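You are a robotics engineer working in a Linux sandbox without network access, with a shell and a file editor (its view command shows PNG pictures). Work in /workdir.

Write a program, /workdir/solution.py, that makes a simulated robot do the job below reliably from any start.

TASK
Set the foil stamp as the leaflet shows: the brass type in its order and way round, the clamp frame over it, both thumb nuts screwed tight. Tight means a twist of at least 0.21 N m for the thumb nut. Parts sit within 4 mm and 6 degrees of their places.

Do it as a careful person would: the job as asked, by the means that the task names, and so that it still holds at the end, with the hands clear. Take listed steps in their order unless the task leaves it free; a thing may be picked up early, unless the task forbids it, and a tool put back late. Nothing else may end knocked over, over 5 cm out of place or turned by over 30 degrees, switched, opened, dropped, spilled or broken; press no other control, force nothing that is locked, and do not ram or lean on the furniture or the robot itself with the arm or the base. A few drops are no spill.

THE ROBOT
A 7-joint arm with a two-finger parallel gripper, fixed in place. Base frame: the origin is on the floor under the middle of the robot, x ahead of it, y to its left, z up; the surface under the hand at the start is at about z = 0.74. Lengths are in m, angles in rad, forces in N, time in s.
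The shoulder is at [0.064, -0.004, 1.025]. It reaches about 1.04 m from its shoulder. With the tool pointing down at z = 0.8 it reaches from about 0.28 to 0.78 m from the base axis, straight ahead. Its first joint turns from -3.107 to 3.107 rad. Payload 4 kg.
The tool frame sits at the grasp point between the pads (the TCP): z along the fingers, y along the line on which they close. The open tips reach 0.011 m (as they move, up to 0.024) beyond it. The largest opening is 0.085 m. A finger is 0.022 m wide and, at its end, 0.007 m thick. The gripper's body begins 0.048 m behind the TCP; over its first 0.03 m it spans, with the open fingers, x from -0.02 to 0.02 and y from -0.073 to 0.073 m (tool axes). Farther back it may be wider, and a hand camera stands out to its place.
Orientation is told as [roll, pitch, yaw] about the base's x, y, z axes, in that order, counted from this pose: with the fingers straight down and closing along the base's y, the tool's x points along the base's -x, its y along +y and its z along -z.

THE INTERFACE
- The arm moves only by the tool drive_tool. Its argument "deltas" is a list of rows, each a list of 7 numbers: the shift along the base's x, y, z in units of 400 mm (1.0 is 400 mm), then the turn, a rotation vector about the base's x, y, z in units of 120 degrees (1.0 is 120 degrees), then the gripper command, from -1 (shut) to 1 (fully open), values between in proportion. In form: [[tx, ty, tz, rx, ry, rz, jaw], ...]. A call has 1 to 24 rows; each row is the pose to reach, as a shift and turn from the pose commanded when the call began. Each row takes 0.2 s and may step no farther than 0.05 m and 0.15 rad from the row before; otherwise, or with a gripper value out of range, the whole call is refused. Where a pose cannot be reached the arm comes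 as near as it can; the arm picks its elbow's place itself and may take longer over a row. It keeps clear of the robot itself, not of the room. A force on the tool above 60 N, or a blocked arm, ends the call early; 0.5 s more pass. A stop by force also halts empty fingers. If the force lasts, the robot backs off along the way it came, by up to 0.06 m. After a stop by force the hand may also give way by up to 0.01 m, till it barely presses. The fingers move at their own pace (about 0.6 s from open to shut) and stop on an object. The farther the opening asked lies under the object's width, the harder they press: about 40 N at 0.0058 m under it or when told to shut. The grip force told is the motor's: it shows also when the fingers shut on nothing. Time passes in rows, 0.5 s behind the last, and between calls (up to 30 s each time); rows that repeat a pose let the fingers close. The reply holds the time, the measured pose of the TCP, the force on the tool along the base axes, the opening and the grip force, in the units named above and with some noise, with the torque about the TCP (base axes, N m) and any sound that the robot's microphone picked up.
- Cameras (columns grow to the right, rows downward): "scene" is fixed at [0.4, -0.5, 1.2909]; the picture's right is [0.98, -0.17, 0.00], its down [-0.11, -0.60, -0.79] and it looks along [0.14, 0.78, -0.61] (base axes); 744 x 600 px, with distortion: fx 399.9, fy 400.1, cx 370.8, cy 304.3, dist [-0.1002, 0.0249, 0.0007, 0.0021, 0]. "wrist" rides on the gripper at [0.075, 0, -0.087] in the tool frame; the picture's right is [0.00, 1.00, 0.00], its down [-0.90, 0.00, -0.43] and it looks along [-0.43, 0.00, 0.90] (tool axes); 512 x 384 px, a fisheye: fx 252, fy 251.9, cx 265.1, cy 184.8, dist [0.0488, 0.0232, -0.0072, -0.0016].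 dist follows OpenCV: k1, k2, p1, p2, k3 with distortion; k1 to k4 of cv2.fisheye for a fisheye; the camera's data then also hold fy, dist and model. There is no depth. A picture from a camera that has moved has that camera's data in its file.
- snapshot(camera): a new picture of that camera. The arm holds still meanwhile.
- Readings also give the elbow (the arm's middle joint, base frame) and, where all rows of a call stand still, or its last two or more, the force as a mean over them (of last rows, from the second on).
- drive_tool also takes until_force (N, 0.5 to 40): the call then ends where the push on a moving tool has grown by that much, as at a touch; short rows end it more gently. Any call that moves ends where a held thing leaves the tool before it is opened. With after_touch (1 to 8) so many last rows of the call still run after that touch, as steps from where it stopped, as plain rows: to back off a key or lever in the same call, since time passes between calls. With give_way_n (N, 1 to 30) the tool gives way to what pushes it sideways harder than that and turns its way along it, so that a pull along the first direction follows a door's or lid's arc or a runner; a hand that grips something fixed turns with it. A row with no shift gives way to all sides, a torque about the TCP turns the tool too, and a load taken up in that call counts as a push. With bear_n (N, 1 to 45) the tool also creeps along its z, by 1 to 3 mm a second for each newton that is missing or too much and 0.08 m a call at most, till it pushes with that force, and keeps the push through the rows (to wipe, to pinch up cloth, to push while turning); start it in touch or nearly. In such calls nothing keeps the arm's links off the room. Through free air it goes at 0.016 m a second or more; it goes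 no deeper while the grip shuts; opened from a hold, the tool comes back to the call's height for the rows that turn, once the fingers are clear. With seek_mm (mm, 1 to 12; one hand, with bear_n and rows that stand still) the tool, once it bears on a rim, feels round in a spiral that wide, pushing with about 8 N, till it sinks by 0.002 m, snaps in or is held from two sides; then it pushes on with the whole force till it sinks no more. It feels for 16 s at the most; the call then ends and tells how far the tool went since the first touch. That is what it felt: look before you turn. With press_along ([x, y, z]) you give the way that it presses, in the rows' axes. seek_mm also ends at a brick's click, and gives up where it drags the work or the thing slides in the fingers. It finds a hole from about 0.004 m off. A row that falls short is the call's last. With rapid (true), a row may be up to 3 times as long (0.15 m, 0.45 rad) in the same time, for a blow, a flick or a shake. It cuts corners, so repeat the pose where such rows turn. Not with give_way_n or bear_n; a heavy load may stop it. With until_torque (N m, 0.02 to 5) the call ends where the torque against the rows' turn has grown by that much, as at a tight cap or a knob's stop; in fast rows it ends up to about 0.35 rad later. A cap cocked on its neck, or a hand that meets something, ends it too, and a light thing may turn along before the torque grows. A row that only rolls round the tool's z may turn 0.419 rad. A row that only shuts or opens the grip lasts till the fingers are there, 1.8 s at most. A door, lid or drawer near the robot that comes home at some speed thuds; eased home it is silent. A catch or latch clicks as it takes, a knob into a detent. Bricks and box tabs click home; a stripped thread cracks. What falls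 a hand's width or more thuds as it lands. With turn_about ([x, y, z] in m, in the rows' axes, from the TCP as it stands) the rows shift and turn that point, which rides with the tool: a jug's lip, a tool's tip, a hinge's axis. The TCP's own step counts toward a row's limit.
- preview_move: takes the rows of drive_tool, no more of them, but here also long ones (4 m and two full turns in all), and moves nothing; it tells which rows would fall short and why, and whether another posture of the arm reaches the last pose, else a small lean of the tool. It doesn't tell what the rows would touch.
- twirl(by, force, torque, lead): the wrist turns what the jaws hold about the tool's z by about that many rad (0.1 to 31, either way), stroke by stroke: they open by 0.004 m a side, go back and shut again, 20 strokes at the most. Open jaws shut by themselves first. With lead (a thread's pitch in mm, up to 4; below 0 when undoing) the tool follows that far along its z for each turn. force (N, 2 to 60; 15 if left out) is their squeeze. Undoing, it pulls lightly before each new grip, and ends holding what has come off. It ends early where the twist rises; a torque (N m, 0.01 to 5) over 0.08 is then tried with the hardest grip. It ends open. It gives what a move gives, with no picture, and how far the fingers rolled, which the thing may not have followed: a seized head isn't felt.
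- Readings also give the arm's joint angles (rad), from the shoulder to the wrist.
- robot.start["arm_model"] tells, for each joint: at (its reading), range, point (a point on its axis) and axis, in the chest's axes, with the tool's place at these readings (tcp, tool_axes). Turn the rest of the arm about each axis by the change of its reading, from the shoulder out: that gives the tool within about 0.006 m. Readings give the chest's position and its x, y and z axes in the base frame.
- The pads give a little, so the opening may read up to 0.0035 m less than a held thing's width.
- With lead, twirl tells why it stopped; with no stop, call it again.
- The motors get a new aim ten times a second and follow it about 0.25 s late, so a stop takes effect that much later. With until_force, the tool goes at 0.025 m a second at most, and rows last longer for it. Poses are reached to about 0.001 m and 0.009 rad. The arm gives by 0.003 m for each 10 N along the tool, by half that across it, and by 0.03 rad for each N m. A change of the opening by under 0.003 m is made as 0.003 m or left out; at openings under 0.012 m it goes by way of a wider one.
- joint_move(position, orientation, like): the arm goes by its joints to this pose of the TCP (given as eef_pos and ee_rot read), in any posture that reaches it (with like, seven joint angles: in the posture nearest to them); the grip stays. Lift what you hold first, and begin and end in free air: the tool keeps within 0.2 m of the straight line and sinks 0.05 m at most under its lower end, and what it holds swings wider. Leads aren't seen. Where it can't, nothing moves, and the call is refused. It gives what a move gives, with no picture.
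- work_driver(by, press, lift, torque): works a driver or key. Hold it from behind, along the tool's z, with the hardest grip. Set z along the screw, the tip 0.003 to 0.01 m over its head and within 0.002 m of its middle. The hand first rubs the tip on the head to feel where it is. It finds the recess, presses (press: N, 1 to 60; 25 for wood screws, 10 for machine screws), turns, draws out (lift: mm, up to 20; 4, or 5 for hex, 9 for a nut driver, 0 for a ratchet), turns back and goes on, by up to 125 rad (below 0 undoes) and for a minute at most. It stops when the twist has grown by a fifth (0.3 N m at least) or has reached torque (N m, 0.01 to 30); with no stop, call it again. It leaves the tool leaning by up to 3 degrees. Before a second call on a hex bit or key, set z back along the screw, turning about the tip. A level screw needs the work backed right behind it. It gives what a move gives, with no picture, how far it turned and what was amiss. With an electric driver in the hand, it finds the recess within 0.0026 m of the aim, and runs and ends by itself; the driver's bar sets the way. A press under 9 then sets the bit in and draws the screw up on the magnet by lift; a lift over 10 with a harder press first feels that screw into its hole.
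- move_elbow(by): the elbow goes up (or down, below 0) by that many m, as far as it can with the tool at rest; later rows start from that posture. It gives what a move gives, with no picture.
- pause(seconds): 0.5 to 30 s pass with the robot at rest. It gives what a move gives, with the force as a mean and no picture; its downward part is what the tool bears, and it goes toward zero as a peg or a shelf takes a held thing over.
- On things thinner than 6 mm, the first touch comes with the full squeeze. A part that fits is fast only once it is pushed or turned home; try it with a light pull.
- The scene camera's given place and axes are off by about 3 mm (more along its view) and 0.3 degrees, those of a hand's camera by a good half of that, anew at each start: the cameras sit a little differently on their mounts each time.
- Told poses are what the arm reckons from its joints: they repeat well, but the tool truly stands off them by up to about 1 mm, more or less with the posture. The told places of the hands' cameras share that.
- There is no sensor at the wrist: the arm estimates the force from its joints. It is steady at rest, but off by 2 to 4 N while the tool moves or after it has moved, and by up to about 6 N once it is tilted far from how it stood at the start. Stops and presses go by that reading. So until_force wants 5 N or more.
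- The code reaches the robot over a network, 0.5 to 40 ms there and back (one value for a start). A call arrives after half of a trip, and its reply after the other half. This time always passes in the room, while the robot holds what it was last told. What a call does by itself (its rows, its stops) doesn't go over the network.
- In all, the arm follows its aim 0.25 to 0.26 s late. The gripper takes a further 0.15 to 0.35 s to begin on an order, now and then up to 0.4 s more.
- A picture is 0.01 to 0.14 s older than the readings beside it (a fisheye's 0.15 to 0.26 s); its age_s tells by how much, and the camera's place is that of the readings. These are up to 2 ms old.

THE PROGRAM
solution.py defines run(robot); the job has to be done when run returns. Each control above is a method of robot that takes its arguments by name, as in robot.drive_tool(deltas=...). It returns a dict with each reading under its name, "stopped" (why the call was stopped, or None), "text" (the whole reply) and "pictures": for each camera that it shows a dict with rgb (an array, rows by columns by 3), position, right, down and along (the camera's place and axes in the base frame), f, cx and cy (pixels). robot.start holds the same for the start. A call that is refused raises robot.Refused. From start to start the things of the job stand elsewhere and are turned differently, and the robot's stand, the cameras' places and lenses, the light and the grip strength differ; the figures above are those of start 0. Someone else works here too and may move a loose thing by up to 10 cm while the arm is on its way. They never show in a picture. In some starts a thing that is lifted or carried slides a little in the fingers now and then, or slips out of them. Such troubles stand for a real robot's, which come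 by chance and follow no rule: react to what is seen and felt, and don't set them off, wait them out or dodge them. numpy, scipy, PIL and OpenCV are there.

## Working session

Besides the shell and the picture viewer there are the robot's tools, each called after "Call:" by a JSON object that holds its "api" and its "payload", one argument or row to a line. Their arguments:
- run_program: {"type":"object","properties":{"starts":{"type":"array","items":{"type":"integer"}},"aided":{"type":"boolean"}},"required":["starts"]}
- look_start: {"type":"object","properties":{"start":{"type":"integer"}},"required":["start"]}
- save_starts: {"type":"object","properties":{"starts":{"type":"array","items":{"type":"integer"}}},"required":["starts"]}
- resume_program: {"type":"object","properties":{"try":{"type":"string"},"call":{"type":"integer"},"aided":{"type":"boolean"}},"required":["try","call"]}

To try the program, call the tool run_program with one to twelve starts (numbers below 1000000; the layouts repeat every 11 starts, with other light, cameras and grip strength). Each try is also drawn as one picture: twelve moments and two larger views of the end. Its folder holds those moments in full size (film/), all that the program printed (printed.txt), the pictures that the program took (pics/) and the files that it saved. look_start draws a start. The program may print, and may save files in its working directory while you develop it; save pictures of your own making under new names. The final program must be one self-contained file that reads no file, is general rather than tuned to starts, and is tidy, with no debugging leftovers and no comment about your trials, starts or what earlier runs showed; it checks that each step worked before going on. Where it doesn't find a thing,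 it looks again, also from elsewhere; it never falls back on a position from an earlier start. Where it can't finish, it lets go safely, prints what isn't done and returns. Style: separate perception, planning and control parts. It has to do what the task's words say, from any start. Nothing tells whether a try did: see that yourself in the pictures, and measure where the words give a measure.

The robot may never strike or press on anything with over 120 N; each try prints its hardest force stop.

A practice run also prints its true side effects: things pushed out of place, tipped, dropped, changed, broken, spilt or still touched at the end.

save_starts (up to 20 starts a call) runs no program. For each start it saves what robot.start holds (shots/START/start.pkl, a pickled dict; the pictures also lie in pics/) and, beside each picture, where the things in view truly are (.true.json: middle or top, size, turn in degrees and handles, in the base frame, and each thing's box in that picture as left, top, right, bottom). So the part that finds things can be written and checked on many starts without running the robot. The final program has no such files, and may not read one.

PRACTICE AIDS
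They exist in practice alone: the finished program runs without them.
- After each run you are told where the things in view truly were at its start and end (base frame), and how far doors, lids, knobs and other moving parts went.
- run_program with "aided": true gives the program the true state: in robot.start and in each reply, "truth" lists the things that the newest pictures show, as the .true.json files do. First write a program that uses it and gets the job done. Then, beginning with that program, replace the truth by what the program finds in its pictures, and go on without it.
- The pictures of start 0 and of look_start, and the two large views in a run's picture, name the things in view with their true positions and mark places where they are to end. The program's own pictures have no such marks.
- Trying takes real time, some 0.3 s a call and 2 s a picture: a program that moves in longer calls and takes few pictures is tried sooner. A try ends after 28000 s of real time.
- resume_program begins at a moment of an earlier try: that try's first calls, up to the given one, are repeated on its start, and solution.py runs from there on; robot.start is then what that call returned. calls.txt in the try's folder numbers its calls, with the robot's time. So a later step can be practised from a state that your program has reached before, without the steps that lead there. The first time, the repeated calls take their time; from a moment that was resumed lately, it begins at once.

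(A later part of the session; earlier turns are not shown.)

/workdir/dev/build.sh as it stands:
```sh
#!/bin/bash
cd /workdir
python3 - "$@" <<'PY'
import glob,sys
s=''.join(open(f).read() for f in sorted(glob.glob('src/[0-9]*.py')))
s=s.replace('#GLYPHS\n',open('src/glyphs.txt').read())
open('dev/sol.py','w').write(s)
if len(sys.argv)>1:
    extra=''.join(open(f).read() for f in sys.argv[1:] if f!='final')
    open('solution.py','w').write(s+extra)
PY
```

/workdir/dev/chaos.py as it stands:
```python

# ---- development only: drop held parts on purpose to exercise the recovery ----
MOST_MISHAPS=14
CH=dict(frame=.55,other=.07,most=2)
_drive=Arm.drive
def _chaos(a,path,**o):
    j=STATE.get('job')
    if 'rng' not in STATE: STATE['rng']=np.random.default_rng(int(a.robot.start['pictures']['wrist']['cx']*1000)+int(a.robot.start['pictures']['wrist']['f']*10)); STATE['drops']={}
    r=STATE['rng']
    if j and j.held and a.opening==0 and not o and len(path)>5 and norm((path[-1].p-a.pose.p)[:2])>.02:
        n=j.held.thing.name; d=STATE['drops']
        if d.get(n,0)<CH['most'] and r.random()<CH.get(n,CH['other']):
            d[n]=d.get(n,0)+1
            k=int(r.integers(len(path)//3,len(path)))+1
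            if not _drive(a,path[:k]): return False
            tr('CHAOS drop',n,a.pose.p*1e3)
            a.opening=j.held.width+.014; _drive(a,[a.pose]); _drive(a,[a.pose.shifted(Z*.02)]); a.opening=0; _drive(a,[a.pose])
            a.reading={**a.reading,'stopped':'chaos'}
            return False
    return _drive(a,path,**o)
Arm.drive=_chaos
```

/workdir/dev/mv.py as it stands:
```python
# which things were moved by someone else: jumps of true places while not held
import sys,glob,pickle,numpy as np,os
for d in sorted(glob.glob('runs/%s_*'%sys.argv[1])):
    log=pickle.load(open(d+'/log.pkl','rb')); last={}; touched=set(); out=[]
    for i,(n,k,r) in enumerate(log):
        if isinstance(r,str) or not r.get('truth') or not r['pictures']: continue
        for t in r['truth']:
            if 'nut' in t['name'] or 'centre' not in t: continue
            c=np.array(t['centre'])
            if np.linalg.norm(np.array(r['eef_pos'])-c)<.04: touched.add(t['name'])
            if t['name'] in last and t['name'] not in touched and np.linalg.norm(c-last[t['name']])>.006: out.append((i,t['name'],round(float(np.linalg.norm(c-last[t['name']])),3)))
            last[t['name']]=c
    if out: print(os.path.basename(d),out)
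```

Call:
{"api": "run_program", "payload": {
  "starts": [120,121,122,123,124,125,126,127,128,129],
  "aided": true
}}

```text
start 120: the program ran to its end; ended at 1126 s after 531 calls; force stops 0; side effects: none; picture: runs/019_start120/film.png
truly, at the start (base frame, m): brass heart type middle [0.752, 0.117, 0.76], turned -4.0 degrees; brass y type middle [0.689, 0.32, 0.76], turned 126.0 degrees; brass r type middle [0.634, -0.227, 0.76], turned 162.0 degrees; brass e type middle [0.545, 0.168, 0.76], turned -84.0 degrees; brass k type middle [0.769, -0.283, 0.76], turned -157.0 degrees; brass a type middle [0.771, 0.062, 0.76], turned 170.0 degrees; brass b type middle [0.751, 0.242, 0.76], turned -111.0 degrees; clamp frame middle [0.587, 0.0, 0.758], turned -90.0 degrees; thumb nut middle [0.563, -0.284, 0.754], turned 140.0 degrees; thumb nut middle [0.497, -0.171, 0.746], turned -30.0 degrees; type work board middle [0.672, 0.0, 0.748], turned -90.0 degrees; type holder middle [0.692, 0.0, 0.763], turned -90.0 degrees
truly, at the end (base frame, m): brass heart type middle [0.693, 0.065, 0.768], turned -90.0 degrees; brass y type middle [0.693, 0.039, 0.768], turned -90.0 degrees; brass r type middle [0.693, 0.016, 0.768], turned -90.0 degrees; brass e type middle [0.693, -0.004, 0.768], turned -90.0 degrees; brass k type middle [0.693, -0.024, 0.768], turned -90.0 degrees; brass a type middle [0.693, -0.048, 0.768], turned -90.0 degrees; brass b type middle [0.692, -0.071, 0.768], turned -90.0 degrees; clamp frame middle [0.693, 0.0, 0.764], turned -90.0 degrees; thumb nut middle [0.692, -0.12, 0.772], turned -156.0 degrees; thumb nut middle [0.692, 0.12, 0.772], turned -121.0 degrees; type holder middle [0.692, 0.0, 0.763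], turned -90.0 degrees; type work board middle [0.672, 0.0, 0.748], turned -90.0 degrees; foil stamp leaflet middle [0.94, 0.002, 0.873], turned -90.0 degrees
Trouble: the arm was stopped on its way (chaos).
The stamp is set and both thumb nuts are tight.

start 121: the program ran to its end; ended at 1158 s after 538 calls; force stops 0; side effects: none; picture: runs/019_start121/film.png
truly, at the start (base frame, m): brass heart type middle [0.732, 0.223, 0.76], turned 112.0 degrees; brass y type middle [0.698, 0.332, 0.76], turned 139.0 degrees; brass r type middle [0.675, -0.265, 0.756], turned -169.0 degrees; brass e type middle [0.49, 0.326, 0.76], turned -152.0 degrees; brass k type middle [0.733, -0.236, 0.76], turned 148.0 degrees; brass a type middle [0.745, 0.157, 0.76], turned -6.0 degrees; brass b type middle [0.587, 0.478, 0.752], turned -92.0 degrees; clamp frame middle [0.537, 0.1, 0.758], turned -90.0 degrees; thumb nut middle [0.547, -0.245, 0.754], turned -69.0 degrees; thumb nut middle [0.335, -0.108, 0.746], turned 108.0 degrees
truly, at the end (base frame, m): brass heart type middle [0.642, 0.166, 0.768], turned -91.0 degrees; brass y type middle [0.642, 0.139, 0.768], turned -90.0 degrees; brass r type middle [0.642, 0.117, 0.768], turned -90.0 degrees; brass e type middle [0.641, 0.097, 0.768], turned -90.0 degrees; brass k type middle [0.641, 0.077, 0.768], turned -90.0 degrees; brass a type middle [0.642, 0.053, 0.768], turned -90.0 degrees; brass b type middle [0.641, 0.03, 0.768], turned -90.0 degrees; clamp frame middle [0.642, 0.1, 0.764], turned -90.0 degrees; thumb nut middle [0.642, 0.22, 0.772], turned -158.0 degrees; thumb nut middle [0.642, -0.02, 0.772], turned 155.0 degrees; type holder middle [0.642, 0.1, 0.763], turned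 -90.0 degrees; type work board middle [0.622, 0.1, 0.748], turned -90.0 degrees; foil stamp leaflet middle [0.898, 0.107, 0.873], turned -91.0 degrees
Trouble: the arm was stopped on its way (chaos).
The stamp is set and both thumb nuts are tight.

start 122: the program ran to its end; ended at 1142 s after 553 calls; force stops 0; side effects: none; picture: runs/019_start122/film.png
truly, at the start (base frame, m): brass heart type middle [0.752, 0.139, 0.76], turned -81.0 degrees; brass y type middle [0.699, 0.388, 0.76], turned -142.0 degrees; brass r type middle [0.755, -0.178, 0.76], turned -55.0 degrees; brass e type middle [0.556, 0.42, 0.76], turned 126.0 degrees; brass k type middle [0.585, -0.235, 0.76], turned -44.0 degrees; brass a type middle [0.743, 0.052, 0.76], turned 13.0 degrees; brass b type middle [0.607, 0.432, 0.76], turned 123.0 degrees; clamp frame middle [0.537, 0.1, 0.758], turned -90.0 degrees; thumb nut middle [0.395, -0.084, 0.746], turned 82.0 degrees; thumb nut middle [0.495, -0.09, 0.754], turned -46.0 degrees
truly, at the end (base frame, m): brass heart type middle [0.642, 0.166, 0.768], turned -90.0 degrees; brass y type middle [0.642, 0.139, 0.768], turned -90.0 degrees; brass r type middle [0.642, 0.116, 0.768], turned -90.0 degrees; brass e type middle [0.642, 0.097, 0.768], turned -90.0 degrees; brass k type middle [0.642, 0.076, 0.768], turned -90.0 degrees; brass a type middle [0.642, 0.052, 0.768], turned -90.0 degrees; brass b type middle [0.642, 0.03, 0.768], turned -90.0 degrees; clamp frame middle [0.642, 0.1, 0.764], turned -90.0 degrees; thumb nut middle [0.642, 0.22, 0.772], turned 3.0 degrees; thumb nut middle [0.642, -0.02, 0.772], turned 55.0 degrees; type holder middle [0.642, 0.1, 0.763], turned -90.0 degrees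; type work board middle [0.622, 0.1, 0.748], turned -90.0 degrees; foil stamp leaflet middle [0.899, 0.097, 0.873], turned -90.0 degrees
Trouble: the arm was stopped on its way (stopped in row 5: the held thing left the tool; the commanded pose is now the measured one).
Trouble: the arm was stopped on its way (stopped in row 10: the held thing left the tool; the commanded pose is now the measured one).
Trouble: the arm was stopped on its way (chaos).
The stamp is set and both thumb nuts are tight.

start 123: the program ran to its end; ended at 1128 s after 552 calls; force stops 0; side effects: none; picture: runs/019_start123/film.png
truly, at the start (base frame, m): brass heart type middle [0.728, 0.075, 0.76], turned 6.0 degrees; brass y type middle [0.584, 0.283, 0.76], turned -20.0 degrees; brass r type middle [0.696, -0.235, 0.76], turned -117.0 degrees; brass e type middle [0.549, 0.347, 0.76], turned -170.0 degrees; brass k type middle [0.574, -0.238, 0.76], turned -99.0 degrees; brass a type middle [0.589, -0.112, 0.76], turned 148.0 degrees; brass b type middle [0.713, 0.413, 0.76], turned 166.0 degrees; clamp frame middle [0.537, 0.1, 0.758], turned -90.0 degrees; thumb nut middle [0.343, -0.035, 0.746], turned -93.0 degrees; thumb nut middle [0.422, -0.141, 0.746], turned -139.0 degrees
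truly, at the end (base frame, m): brass heart type middle [0.643, 0.165, 0.768], turned -90.0 degrees; brass y type middle [0.642, 0.139, 0.768], turned -90.0 degrees; brass r type middle [0.642, 0.116, 0.768], turned -90.0 degrees; brass e type middle [0.642, 0.097, 0.768], turned -90.0 degrees; brass k type middle [0.642, 0.077, 0.768], turned -90.0 degrees; brass a type middle [0.642, 0.053, 0.768], turned -90.0 degrees; brass b type middle [0.642, 0.03, 0.768], turned -90.0 degrees; clamp frame middle [0.642, 0.1, 0.764], turned -90.0 degrees; thumb nut middle [0.642, -0.02, 0.772], turned -116.0 degrees; thumb nut middle [0.642, 0.22, 0.772], turned 111.0 degrees; type holder middle [0.642, 0.1, 0.763], turned -90.0 degrees; type work board middle [0.622, 0.1, 0.748], turned -90.0 degrees; foil stamp leaflet middle [0.889, 0.094, 0.873], turned -91.0 degrees
Trouble: the arm was stopped on its way (stopped in row 2: the held thing left the tool; the commanded pose is now the measured one).
Trouble: the arm was stopped on its way (stopped in row 1: the held thing left the tool; the commanded pose is now the measured one).
The stamp is set and both thumb nuts are tight.

start 124: the program ran to its end; ended at 1262 s after 615 calls; force stops 0; side effects: none; picture: runs/019_start124/film.png
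truly, at the start (base frame, m): brass heart type middle [0.734, 0.222, 0.76], turned 178.0 degrees; brass y type middle [0.755, 0.335, 0.76], turned -18.0 degrees; brass r type middle [0.677, -0.224, 0.76], turned 94.0 degrees; brass e type middle [0.423, 0.271, 0.752], turned -104.0 degrees; brass k type middle [0.675, -0.171, 0.76], turned 24.0 degrees; brass a type middle [0.748, -0.039, 0.76], turned -13.0 degrees; brass b type middle [0.629, 0.431, 0.76], turned -179.0 degrees; clamp frame middle [0.537, 0.1, 0.758], turned -90.0 degrees; thumb nut middle [0.511, -0.075, 0.754], turned 170.0 degrees; thumb nut middle [0.468, -0.199, 0.752], turned -41.0 degrees; type work board middle [0.622, 0.1, 0.748], turned -90.0 degrees; type holder middle [0.642, 0.1, 0.763], turned -90.0 degrees; foil stamp leaflet middle [0.89, 0.05, 0.873], turned -90.0 degrees
truly, at the end (base frame, m): brass heart type middle [0.642, 0.165, 0.768], turned -90.0 degrees; brass y type middle [0.642, 0.139, 0.768], turned -90.0 degrees; brass r type middle [0.642, 0.117, 0.768], turned -90.0 degrees; brass e type middle [0.642, 0.097, 0.768], turned -90.0 degrees; brass k type middle [0.641, 0.077, 0.768], turned -90.0 degrees; brass a type middle [0.642, 0.053, 0.768], turned -90.0 degrees; brass b type middle [0.642, 0.03, 0.768], turned -90.0 degrees; clamp frame middle [0.642, 0.101, 0.764], turned -90.0 degrees; thumb nut middle [0.642, -0.02, 0.772], turned 102.0 degrees; thumb nut middle [0.642, 0.22, 0.772], turned -91.0 degrees; type holder middle [0.642, 0.1, 0.763], turned -90.0 degrees; type work board middle [0.622, 0.1, 0.748], turned -90.0 degrees; foil stamp leaflet middle [0.89, 0.05, 0.873], turned -90.0 degrees
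Trouble: the arm was stopped on its way (stopped in row 3: the held thing left the tool; the commanded pose is now the measured one).
Trouble: the arm was stopped on its way (chaos).
Trouble: the arm was stopped on its way (chaos).
The stamp is set and both thumb nuts are tight.

start 125: the program ran to its end; ended at 1095 s after 501 calls; force stops 0; side effects: none; picture: runs/019_start125/film.png
truly, at the start (base frame, m): brass heart type middle [0.735, 0.199, 0.76], turned 162.0 degrees; brass y type middle [0.598, 0.368, 0.76], turned 91.0 degrees; brass r type middle [0.621, -0.264, 0.76], turned 170.0 degrees; brass e type middle [0.552, 0.413, 0.756], turned -141.0 degrees; brass k type middle [0.581, -0.187, 0.76], turned 107.0 degrees; brass a type middle [0.746, -0.095, 0.76], turned -121.0 degrees; brass b type middle [0.714, 0.342, 0.76], turned -148.0 degrees; clamp frame middle [0.537, 0.05, 0.758], turned -90.0 degrees; thumb nut middle [0.554, -0.284, 0.754], turned 2.0 degrees; thumb nut middle [0.386, -0.165, 0.746], turned 73.0 degrees; type work board middle [0.622, 0.05, 0.748], turned -90.0 degrees; type holder middle [0.642, 0.05, 0.763], turned -90.0 degrees
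truly, at the end (base frame, m): brass heart type middle [0.642, 0.114, 0.768], turned -91.0 degrees; brass y type middle [0.642, 0.088, 0.768], turned -90.0 degrees; brass r type middle [0.641, 0.066, 0.768], turned -90.0 degrees; brass e type middle [0.642, 0.046, 0.768], turned -90.0 degrees; brass k type middle [0.641, 0.026, 0.768], turned -90.0 degrees; brass a type middle [0.641, 0.002, 0.768], turned -90.0 degrees; brass b type middle [0.642, -0.02, 0.768], turned -90.0 degrees; clamp frame middle [0.642, 0.049, 0.764], turned -90.0 degrees; thumb nut middle [0.642, 0.17, 0.772], turned 116.0 degrees; thumb nut middle [0.642, -0.07, 0.772], turned 166.0 degrees; type holder middle [0.642, 0.05, 0.763], turned -90.0 degrees; type work board middle [0.622, 0.05, 0.748], turned -90.0 degrees; foil stamp leaflet middle [0.899, 0.022, 0.873], turned -90.0 degrees
Trouble: the arm was stopped on its way (chaos).
The stamp is set and both thumb nuts are tight.

start 126: the program ran to its end; ended at 1155 s after 550 calls; force stops 0; side effects: none; picture: runs/019_start126/film.png
truly, at the start (base frame, m): brass heart type middle [0.597, 0.089, 0.76], turned -149.0 degrees; brass y type middle [0.626, 0.228, 0.76], turned 14.0 degrees; brass r type middle [0.612, -0.359, 0.76], turned -18.0 degrees; brass e type middle [0.55, 0.283, 0.752], turned -125.0 degrees; brass k type middle [0.736, -0.367, 0.76], turned -7.0 degrees; brass a type middle [0.727, -0.07, 0.76], turned 163.0 degrees; brass b type middle [0.719, 0.277, 0.75], turned 86.0 degrees; clamp frame middle [0.537, -0.1, 0.758], turned -90.0 degrees; thumb nut middle [0.543, -0.492, 0.746], turned 123.0 degrees; thumb nut middle [0.507, -0.44, 0.754], turned -16.0 degrees
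truly, at the end (base frame, m): brass heart type middle [0.641, -0.034, 0.768], turned -90.0 degrees; brass y type middle [0.642, -0.061, 0.768], turned -90.0 degrees; brass r type middle [0.642, -0.084, 0.768], turned -90.0 degrees; brass e type middle [0.642, -0.104, 0.768], turned -90.0 degrees; brass k type middle [0.641, -0.124, 0.768], turned -90.0 degrees; brass a type middle [0.641, -0.148, 0.768], turned -90.0 degrees; brass b type middle [0.642, -0.171, 0.768], turned -90.0 degrees; clamp frame middle [0.642, -0.101, 0.764], turned -90.0 degrees; thumb nut middle [0.642, -0.22, 0.772], turned -107.0 degrees; thumb nut middle [0.642, 0.02, 0.772], turned -96.0 degrees; type holder middle [0.642, -0.1, 0.763], turned -90.0 degrees; type work board middle [0.622, -0.1, 0.748], turned -90.0 degrees; foil stamp leaflet middle [0.888, -0.076, 0.873], turned -90.0 degrees
Trouble: the arm was stopped on its way (chaos).
The stamp is set and both thumb nuts are tight.

start 127: the program ran to its end; ended at 1144 s after 530 calls; force stops 0; side effects: none; picture: runs/019_start127/film.png
truly, at the start (base frame, m): brass heart type middle [0.739, 0.231, 0.76], turned 101.0 degrees; brass y type middle [0.741, 0.366, 0.76], turned -9.0 degrees; brass r type middle [0.746, -0.192, 0.76], turned 162.0 degrees; brass e type middle [0.602, 0.34, 0.76], turned -90.0 degrees; brass k type middle [0.788, -0.245, 0.76], turned -159.0 degrees; brass a type middle [0.699, -0.126, 0.76], turned 180.0 degrees; brass b type middle [0.629, 0.378, 0.76], turned 71.0 degrees; clamp frame middle [0.587, 0.05, 0.758], turned -90.0 degrees; thumb nut middle [0.62, -0.335, 0.746], turned -79.0 degrees; thumb nut middle [0.537, -0.18, 0.754], turned -135.0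 degrees; type work board middle [0.672, 0.05, 0.748], turned -90.0 degrees; type holder middle [0.692, 0.05, 0.763], turned -90.0 degrees
truly, at the end (base frame, m): brass heart type middle [0.692, 0.115, 0.768], turned -90.0 degrees; brass y type middle [0.692, 0.089, 0.768], turned -90.0 degrees; brass r type middle [0.691, 0.066, 0.768], turned -90.0 degrees; brass e type middle [0.692, 0.047, 0.768], turned -90.0 degrees; brass k type middle [0.692, 0.027, 0.768], turned -90.0 degrees; brass a type middle [0.692, 0.003, 0.768], turned -90.0 degrees; brass b type middle [0.692, -0.02, 0.768], turned -90.0 degrees; clamp frame middle [0.693, 0.051, 0.764], turned -90.0 degrees; thumb nut middle [0.692, -0.07, 0.772], turned 52.0 degrees; thumb nut middle [0.692, 0.17, 0.772], turned 175.0 degrees; type holder middle [0.692, 0.05, 0.763], turned -90.0 degrees; type work board middle [0.672, 0.05, 0.748], turned -90.0 degrees; foil stamp leaflet middle [0.941, 0.113, 0.873], turned -92.0 degrees
Trouble: the arm was stopped on its way (chaos).
The stamp is set and both thumb nuts are tight.

start 128: the program ran to its end; ended at 1189 s after 584 calls; force stops 0; side effects: none; picture: runs/019_start128/film.png
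truly, at the start (base frame, m): brass heart type middle [0.72, 0.289, 0.76], turned -172.0 degrees; brass y type middle [0.638, 0.407, 0.76], turned 33.0 degrees; brass r type middle [0.613, -0.182, 0.76], turned 104.0 degrees; brass e type middle [0.515, 0.283, 0.76], turned 41.0 degrees; brass k type middle [0.656, -0.279, 0.752], turned -136.0 degrees; brass a type middle [0.755, -0.079, 0.76], turned -23.0 degrees; brass b type middle [0.624, 0.331, 0.76], turned -69.0 degrees; clamp frame middle [0.537, 0.1, 0.758], turned -90.0 degrees; thumb nut middle [0.549, -0.069, 0.754], turned 150.0 degrees; thumb nut middle [0.482, -0.203, 0.754], turned 89.0 degrees; type work board middle [0.622, 0.1, 0.748], turned -90.0 degrees; type holder middle [0.642, 0.1, 0.763], turned -90.0 degrees
truly, at the end (base frame, m): brass heart type middle [0.642, 0.165, 0.768], turned -90.0 degrees; brass y type middle [0.641, 0.139, 0.768], turned -90.0 degrees; brass r type middle [0.641, 0.117, 0.768], turned -90.0 degrees; brass e type middle [0.641, 0.097, 0.768], turned -90.0 degrees; brass k type middle [0.641, 0.077, 0.768], turned -90.0 degrees; brass a type middle [0.641, 0.053, 0.768], turned -90.0 degrees; brass b type middle [0.641, 0.03, 0.768], turned -90.0 degrees; clamp frame middle [0.641, 0.1, 0.764], turned -90.0 degrees; thumb nut middle [0.641, -0.02, 0.772], turned -139.0 degrees; thumb nut middle [0.641, 0.22, 0.772], turned -111.0 degrees; type holder middle [0.641, 0.1, 0.763], turned -90.0 degrees; type work board middle [0.622, 0.1, 0.748], turned -90.0 degrees; foil stamp leaflet middle [0.899, 0.078, 0.873], turned -90.0 degrees
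Trouble: the arm was stopped on its way (chaos).
Trouble: the arm was stopped on its way (chaos).
The stamp is set and both thumb nuts are tight.

start 129: the program ran to its end; ended at 1266 s after 628 calls; force stops 0; side effects: none; picture: runs/019_start129/film.png
truly, at the start (base frame, m): brass heart type middle [0.708, 0.058, 0.76], turned 147.0 degrees; brass y type middle [0.676, 0.383, 0.752], turned 125.0 degrees; brass r type middle [0.58, -0.222, 0.76], turned -40.0 degrees; brass e type middle [0.488, 0.207, 0.76], turned -174.0 degrees; brass k type middle [0.704, -0.237, 0.76], turned 89.0 degrees; brass a type middle [0.735, -0.017, 0.76], turned 145.0 degrees; brass b type middle [0.602, 0.334, 0.76], turned 106.0 degrees; clamp frame middle [0.537, 0.0, 0.758], turned -90.0 degrees; thumb nut middle [0.474, -0.374, 0.746], turned -28.0 degrees; thumb nut middle [0.361, -0.273, 0.746], turned -57.0 degrees; type work board middle [0.622, 0.0, 0.748], turned -90.0 degrees; type holder middle [0.642, 0.0, 0.763], turned -90.0 degrees
truly, at the end (base frame, m): brass heart type middle [0.643, 0.064, 0.768], turned -91.0 degrees; brass y type middle [0.642, 0.038, 0.768], turned -90.0 degrees; brass r type middle [0.643, 0.016, 0.768], turned -90.0 degrees; brass e type middle [0.643, -0.004, 0.768], turned -90.0 degrees; brass k type middle [0.643, -0.024, 0.768], turned -90.0 degrees; brass a type middle [0.642, -0.048, 0.768], turned -90.0 degrees; brass b type middle [0.643, -0.071, 0.768], turned -90.0 degrees; clamp frame middle [0.643, -0.001, 0.764], turned -90.0 degrees; thumb nut middle [0.642, -0.121, 0.772], turned 157.0 degrees; thumb nut middle [0.642, 0.119, 0.772], turned -142.0 degrees; type holder middle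 [0.642, -0.001, 0.763], turned -90.0 degrees; type work board middle [0.622, 0.0, 0.748], turned -90.0 degrees; foil stamp leaflet middle [0.891, -0.01, 0.873], turned -88.0 degrees
Trouble: the arm was stopped on its way (chaos).
Trouble: the arm was stopped on its way (chaos).
The stamp is set and both thumb nuts are tight.
```

```bash
cd /workdir && sed -i "s/if isinstance(r,str) or not r.get('truth') or not r\['pictures'\]: continue/if isinstance(r,str): continue\n        pos=r.get('eef_pos') or pos\n        if not r.get('truth') or not r['pictures']: continue/; s/np.array(r\['eef_pos'\])/np.array(pos)/" dev/mv.py && ./py dev/mv.py '01[4-9]'; for s in runs/019*; do echo $s; grep -A400 "CHAOS drop frame" $s/trace.txt | grep -v "look_in_hand\|track_holder True\|lower\|MISHAP travel" | sed '/measure_fitted frame True/q' | cut -c1-130; done
```

```text
015_start0 [(221, 'brass k type', 0.091)]
015_start4 [(191, 'brass e type', 0.09)]
016_start1 [(357, 'clamp frame', 0.008)]
016_start6 [(45, 'brass a type', 0.076)]
017_start25 [(85, 'brass a type', 0.059)]
017_start26 [(192, 'brass y type', 0.057)]
018_start101 [(78, 'brass y type', 0.09)]
018_start103 [(45, 'brass b type', 0.07)]
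018_start110 [(135, 'brass r type', 0.076)]
018_start113 [(46, 'brass b type', 0.054)]
019_start123 [(317, 'brass heart type', 0.054)]
019_start124 [(239, 'brass y type', 0.052)]
runs/019_start120
runs/019_start121
runs/019_start122
[397 t=551] CHAOS drop frame [554.  100.8 830. ]
[409 t=566] measure_fitted B True [1.12 0.62]
[409 t=566] measure_fitted A True [-0.17  0.67]
[409 t=566] measure_fitted K True [0.38 0.33]
[409 t=566] measure_fitted E True [ 0.66 -0.25]
[409 t=566] measure_fitted R True [0.15 0.33]
[409 t=566] measure_fitted Y True [ 0.3  -0.35]
[409 t=566] measure_fitted heart True [-0.18  0.29]
[418 t=577] examine frame?(554,101) -> frame(554,100)err[-0.5 -0.7 -0.1] yaw-0.2 tilt0/0
[421 t=582] confirm frame True d[0.1 0.1 0.0]r[0.0 -0.0 0.0] sup 0.85 err[-0.5 -0.5 -0.1] yaw-0.1 tilt0/0
[427 t=589] pick frame True lean 0 gap 0.0479 grip 22.9 q[0.532, 0.813, 0.543, 1.656, -0.539, 0.819, -1.321]
[448 t=615] measure_fitted frame True [0.35 0.03]
runs/019_start123
runs/019_start124
runs/019_start125
runs/019_start126
[420 t=589] CHAOS drop frame [553.3 -99.9 829.6]
[432 t=605] measure_fitted B True [0.58 0.02]
[432 t=605] measure_fitted A True [ 0.17 -0.45]
[432 t=605] measure_fitted K True [ 0.19 -0.56]
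[432 t=605] measure_fitted E True [-0.24 -0.08]
[432 t=605] measure_fitted R True [-0.53  0.06]
[432 t=605] measure_fitted Y True [-1.64  0.33]
[432 t=605] measure_fitted heart True [-1.47 -0.21]
[440 t=617] move_elbow  [0.019, 0.695, 0.394, 1.613, -0.319, 0.897, -1.279] None
[442 t=618] examine frame?(553,-100) -> frame(552,-100)err[-0.6  0.4  0.3] yaw0.4 tilt0/0
[445 t=623] confirm frame True d[-0.1 0.2 -0.0]r[0.0 0.0 -0.1] sup 0.77 err[-0.7  0.3  0.3] yaw0.4 tilt0/0
[451 t=630] pick frame True lean 0 gap 0.048 grip 30.0 q[-0.005, 0.777, 0.316, 1.644, -0.318, 0.77, -1.114]
[469 t=652] measure_fitted frame True [1.06 0.6 ]
runs/019_start127
runs/019_start128
[357 t=491] CHAOS drop frame [587.2  98.6 806.8]
[369 t=506] measure_fitted B True [-0.07  0.03]
[369 t=506] measure_fitted A True [-0.02 -0.05]
[369 t=506] measure_fitted K True [-1.18 -0.05]
[369 t=506] measure_fitted E True [-0.3   0.05]
[369 t=506] measure_fitted R True [-0.39 -0.39]
[369 t=506] measure_fitted Y True [-0.27 -0.27]
[369 t=506] measure_fitted heart True [-0.49  0.62]
[378 t=518] examine frame?(587,99) -> frame(587,99,t8)err[ 0.1 -0.2 -0.5] yaw-0.0 tilt9/10
[381 t=523] confirm frame True d[0.1 -0.2 -0.3]r[0.0 -0.5 -0.1] sup 0.70 err[ 0.2 -0.1 -0.8] yaw-0.2 tilt9/10
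[387 t=529] pick frame True lean 9 gap 0.0104 grip 25.9 q[0.372, 0.895, 0.387, 1.382, -0.374, 1.093, -1.466]
[394 t=536] put_down at [536.93  99.96 755.6 ] tilt 0
[403 t=548] examine frame?(537,100) -> frame(536,99)err[-0.5 -0.6  0.1] yaw0.0 tilt0/0
[407 t=559] confirm frame True d[0.4 0.1 -0.0]r[0.0 -0.0 0.0] sup 0.73 err[-0.6 -0.2  0.1] yaw0.1 tilt0/0
[413 t=565] pick frame True lean 0 gap 0.0481 grip 25.4 q[0.449, 0.759, 0.384, 1.714, -0.394, 0.742, -1.433]
[414 t=567] CHAOS drop frame [587.8  98.7 808.6]
[426 t=582] measure_fitted B True [-0.35  0.1 ]
[426 t=582] measure_fitted A True [0.02 0.  ]
[426 t=582] measure_fitted K True [-1.58 -0.01]
[426 t=582] measure_fitted E True [-0.64  0.11]
[426 t=582] measure_fitted R True [-0.26 -0.3 ]
[426 t=582] measure_fitted Y True [-0.2  -0.23]
[426 t=582] measure_fitted heart True [-0.63  0.64]
[435 t=593] examine frame?(586,98) -> frame(587,98,t8)err[-0.5  0.2 -0.8] yaw0.1 tilt8/10
[438 t=599] confirm frame True d[0.3 -0.1 0.1]r[-0.1 0.2 -0.0] sup 0.65 err[-0.4  0.6 -0.6] yaw0.1 tilt8/10
[444 t=604] pick frame True lean 8 gap 0.0104 grip 25.1 q[0.403, 0.895, 0.422, 1.395, -0.384, 1.082, -1.461]
[451 t=612] put_down at [536.93  99.96 755.6 ] tilt 0
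[460 t=624] examine frame?(537,99) -> frame(538,99)err[-0.4 -0.   0.2] yaw-0.0 tilt0/0
[464 t=635] confirm frame True d[0.2 -0.1 -0.0]r[0.0 0.0 0.0] sup 0.73 err[-0.2  0.2  0.2] yaw-0.0 tilt0/0
[470 t=641] pick frame True lean 0 gap 0.0481 grip 26.0 q[0.463, 0.766, 0.41, 1.707, -0.41, 0.752, -1.419]
[491 t=668] measure_fitted frame True [ 0.08 -0.14]
runs/019_start129
[379 t=530] CHAOS drop frame [588.4  -0.6 808.9]
[393 t=546] examine frame?(588,-0) -> frame(588,0,t7)err[ 0.3  0.2 -0.4] yaw-0.2 tilt8/10
[397 t=557] confirm frame True d[-0.2 -0.2 -0.3]r[0.1 -0.2 -0.1] sup 0.78 err[ 0.5 -0.  -0.7] yaw-0.3 tilt8/10
[403 t=563] pick frame True lean 8 gap 0.0108 grip 36.7 q[0.237, 0.885, 0.447, 1.431, -0.389, 1.063, -1.272]
[410 t=570] put_down at [537.35   0.27 755.71] tilt 0
[417 t=581] measure_fitted B True [-0.22  0.38]
[417 t=581] measure_fitted A True [0.11 0.01]
[417 t=581] measure_fitted K True [0.18 0.46]
[417 t=581] measure_fitted E True [0.34 0.52]
[417 t=581] measure_fitted R True [0.1  0.32]
[417 t=581] measure_fitted Y True [ 0.43 -0.12]
[417 t=581] measure_fitted heart True [1.17 0.59]
[426 t=592] examine frame?(538,1) -> frame(538,1)err[-0.   0.   0.4] yaw-0.2 tilt0/0
[429 t=598] confirm frame True d[-0.4 -0.0 -0.0]r[0.0 -0.0 -0.1] sup 0.80 err[ 0.  -0.4  0.4] yaw-0.2 tilt0/0
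[435 t=604] pick frame True lean 0 gap 0.048 grip 36.5 q[0.283, 0.759, 0.449, 1.737, -0.456, 0.754, -1.182]
[436 t=606] CHAOS drop frame [587.6  -0.6 807.5]
[448 t=621] measure_fitted B True [0.22 0.54]
[448 t=621] measure_fitted A True [0.32 0.18]
[448 t=621] measure_fitted K True [0.47 0.64]
[448 t=621] measure_fitted E True [0.85 0.6 ]
[448 t=621] measure_fitted R True [-0.5   0.35]
[448 t=621] measure_fitted Y True [ 0.41 -0.12]
[448 t=621] measure_fitted heart True [1.12 0.57]
[457 t=632] examine frame?(587,0) -> frame(584,1,t10)err[ 0.1 -0.3 -0.4] yaw-0.3 tilt10/11
[460 t=638] confirm frame True d[0.2 -0.0 -0.2]r[-0.1 0.0 -0.1] sup 0.82 err[ 0.1 -0.2 -0.6] yaw-0.3 tilt10/11
[466 t=644] pick frame True lean 10 gap 0.0103 grip 36.7 q[0.265, 0.906, 0.489, 1.405, -0.405, 1.115, -1.267]
[473 t=652] put_down at [537.35   0.27 755.71] tilt 0
[482 t=664] examine frame?(538,0) -> frame(538,1)err[ 0.  -0.5  0.1] yaw-0.3 tilt0/0
[486 t=675] confirm frame True d[-0.5 -0.1 0.0]r[-0.0 -0.0 -0.1] sup 0.78 err[ 0.1 -1.   0.1] yaw-0.3 tilt0/0
[492 t=681] pick frame True lean 0 gap 0.048 grip 36.6 q[0.284, 0.757, 0.452, 1.745, -0.464, 0.745, -1.169]
[513 t=708] measure_fitted frame True [0.86 0.4 ]
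```

```bash
cd /workdir && sed -i "s/CH=dict(frame=.55,other=.07,most=2)/CH=dict(frame=.7,other=.22,most=1)/; s/k=int(r.integers(len(path)\/\/3,len(path)))+1/k=max(1,len(path)-int(r.integers(0,4)))/; s/if j and j.held and a.opening==0 and not o and len(path)>5 and/if j and j.held and a.opening==0 and not o and len(path)>3 and j.scene.holder.covers(path[-1].p,.01) and/" dev/chaos.py && dev/build.sh final dev/log.py dev/chaos.py && tail -22 solution.py | head -14
```

```text
MOST_MISHAPS=10

# ---- development only: drop held parts on purpose to exercise the recovery ----
MOST_MISHAPS=14
CH=dict(frame=.7,other=.22,most=1)
_drive=Arm.drive
def _chaos(a,path,**o):
    j=STATE.get('job')
    if 'rng' not in STATE: STATE['rng']=np.random.default_rng(int(a.robot.start['pictures']['wrist']['cx']*1000)+int(a.robot.start['pictures']['wrist']['f']*10)); STATE['drops']={}
    r=STATE['rng']
    if j and j.held and a.opening==0 and not o and len(path)>3 and j.scene.holder.covers(path[-1].p,.01) and norm((path[-1].p-a.pose.p)[:2])>.02:
        n=j.held.thing.name; d=STATE['drops']
        if d.get(n,0)<CH['most'] and r.random()<CH.get(n,CH['other']):
            d[n]=d.get(n,0)+1
```

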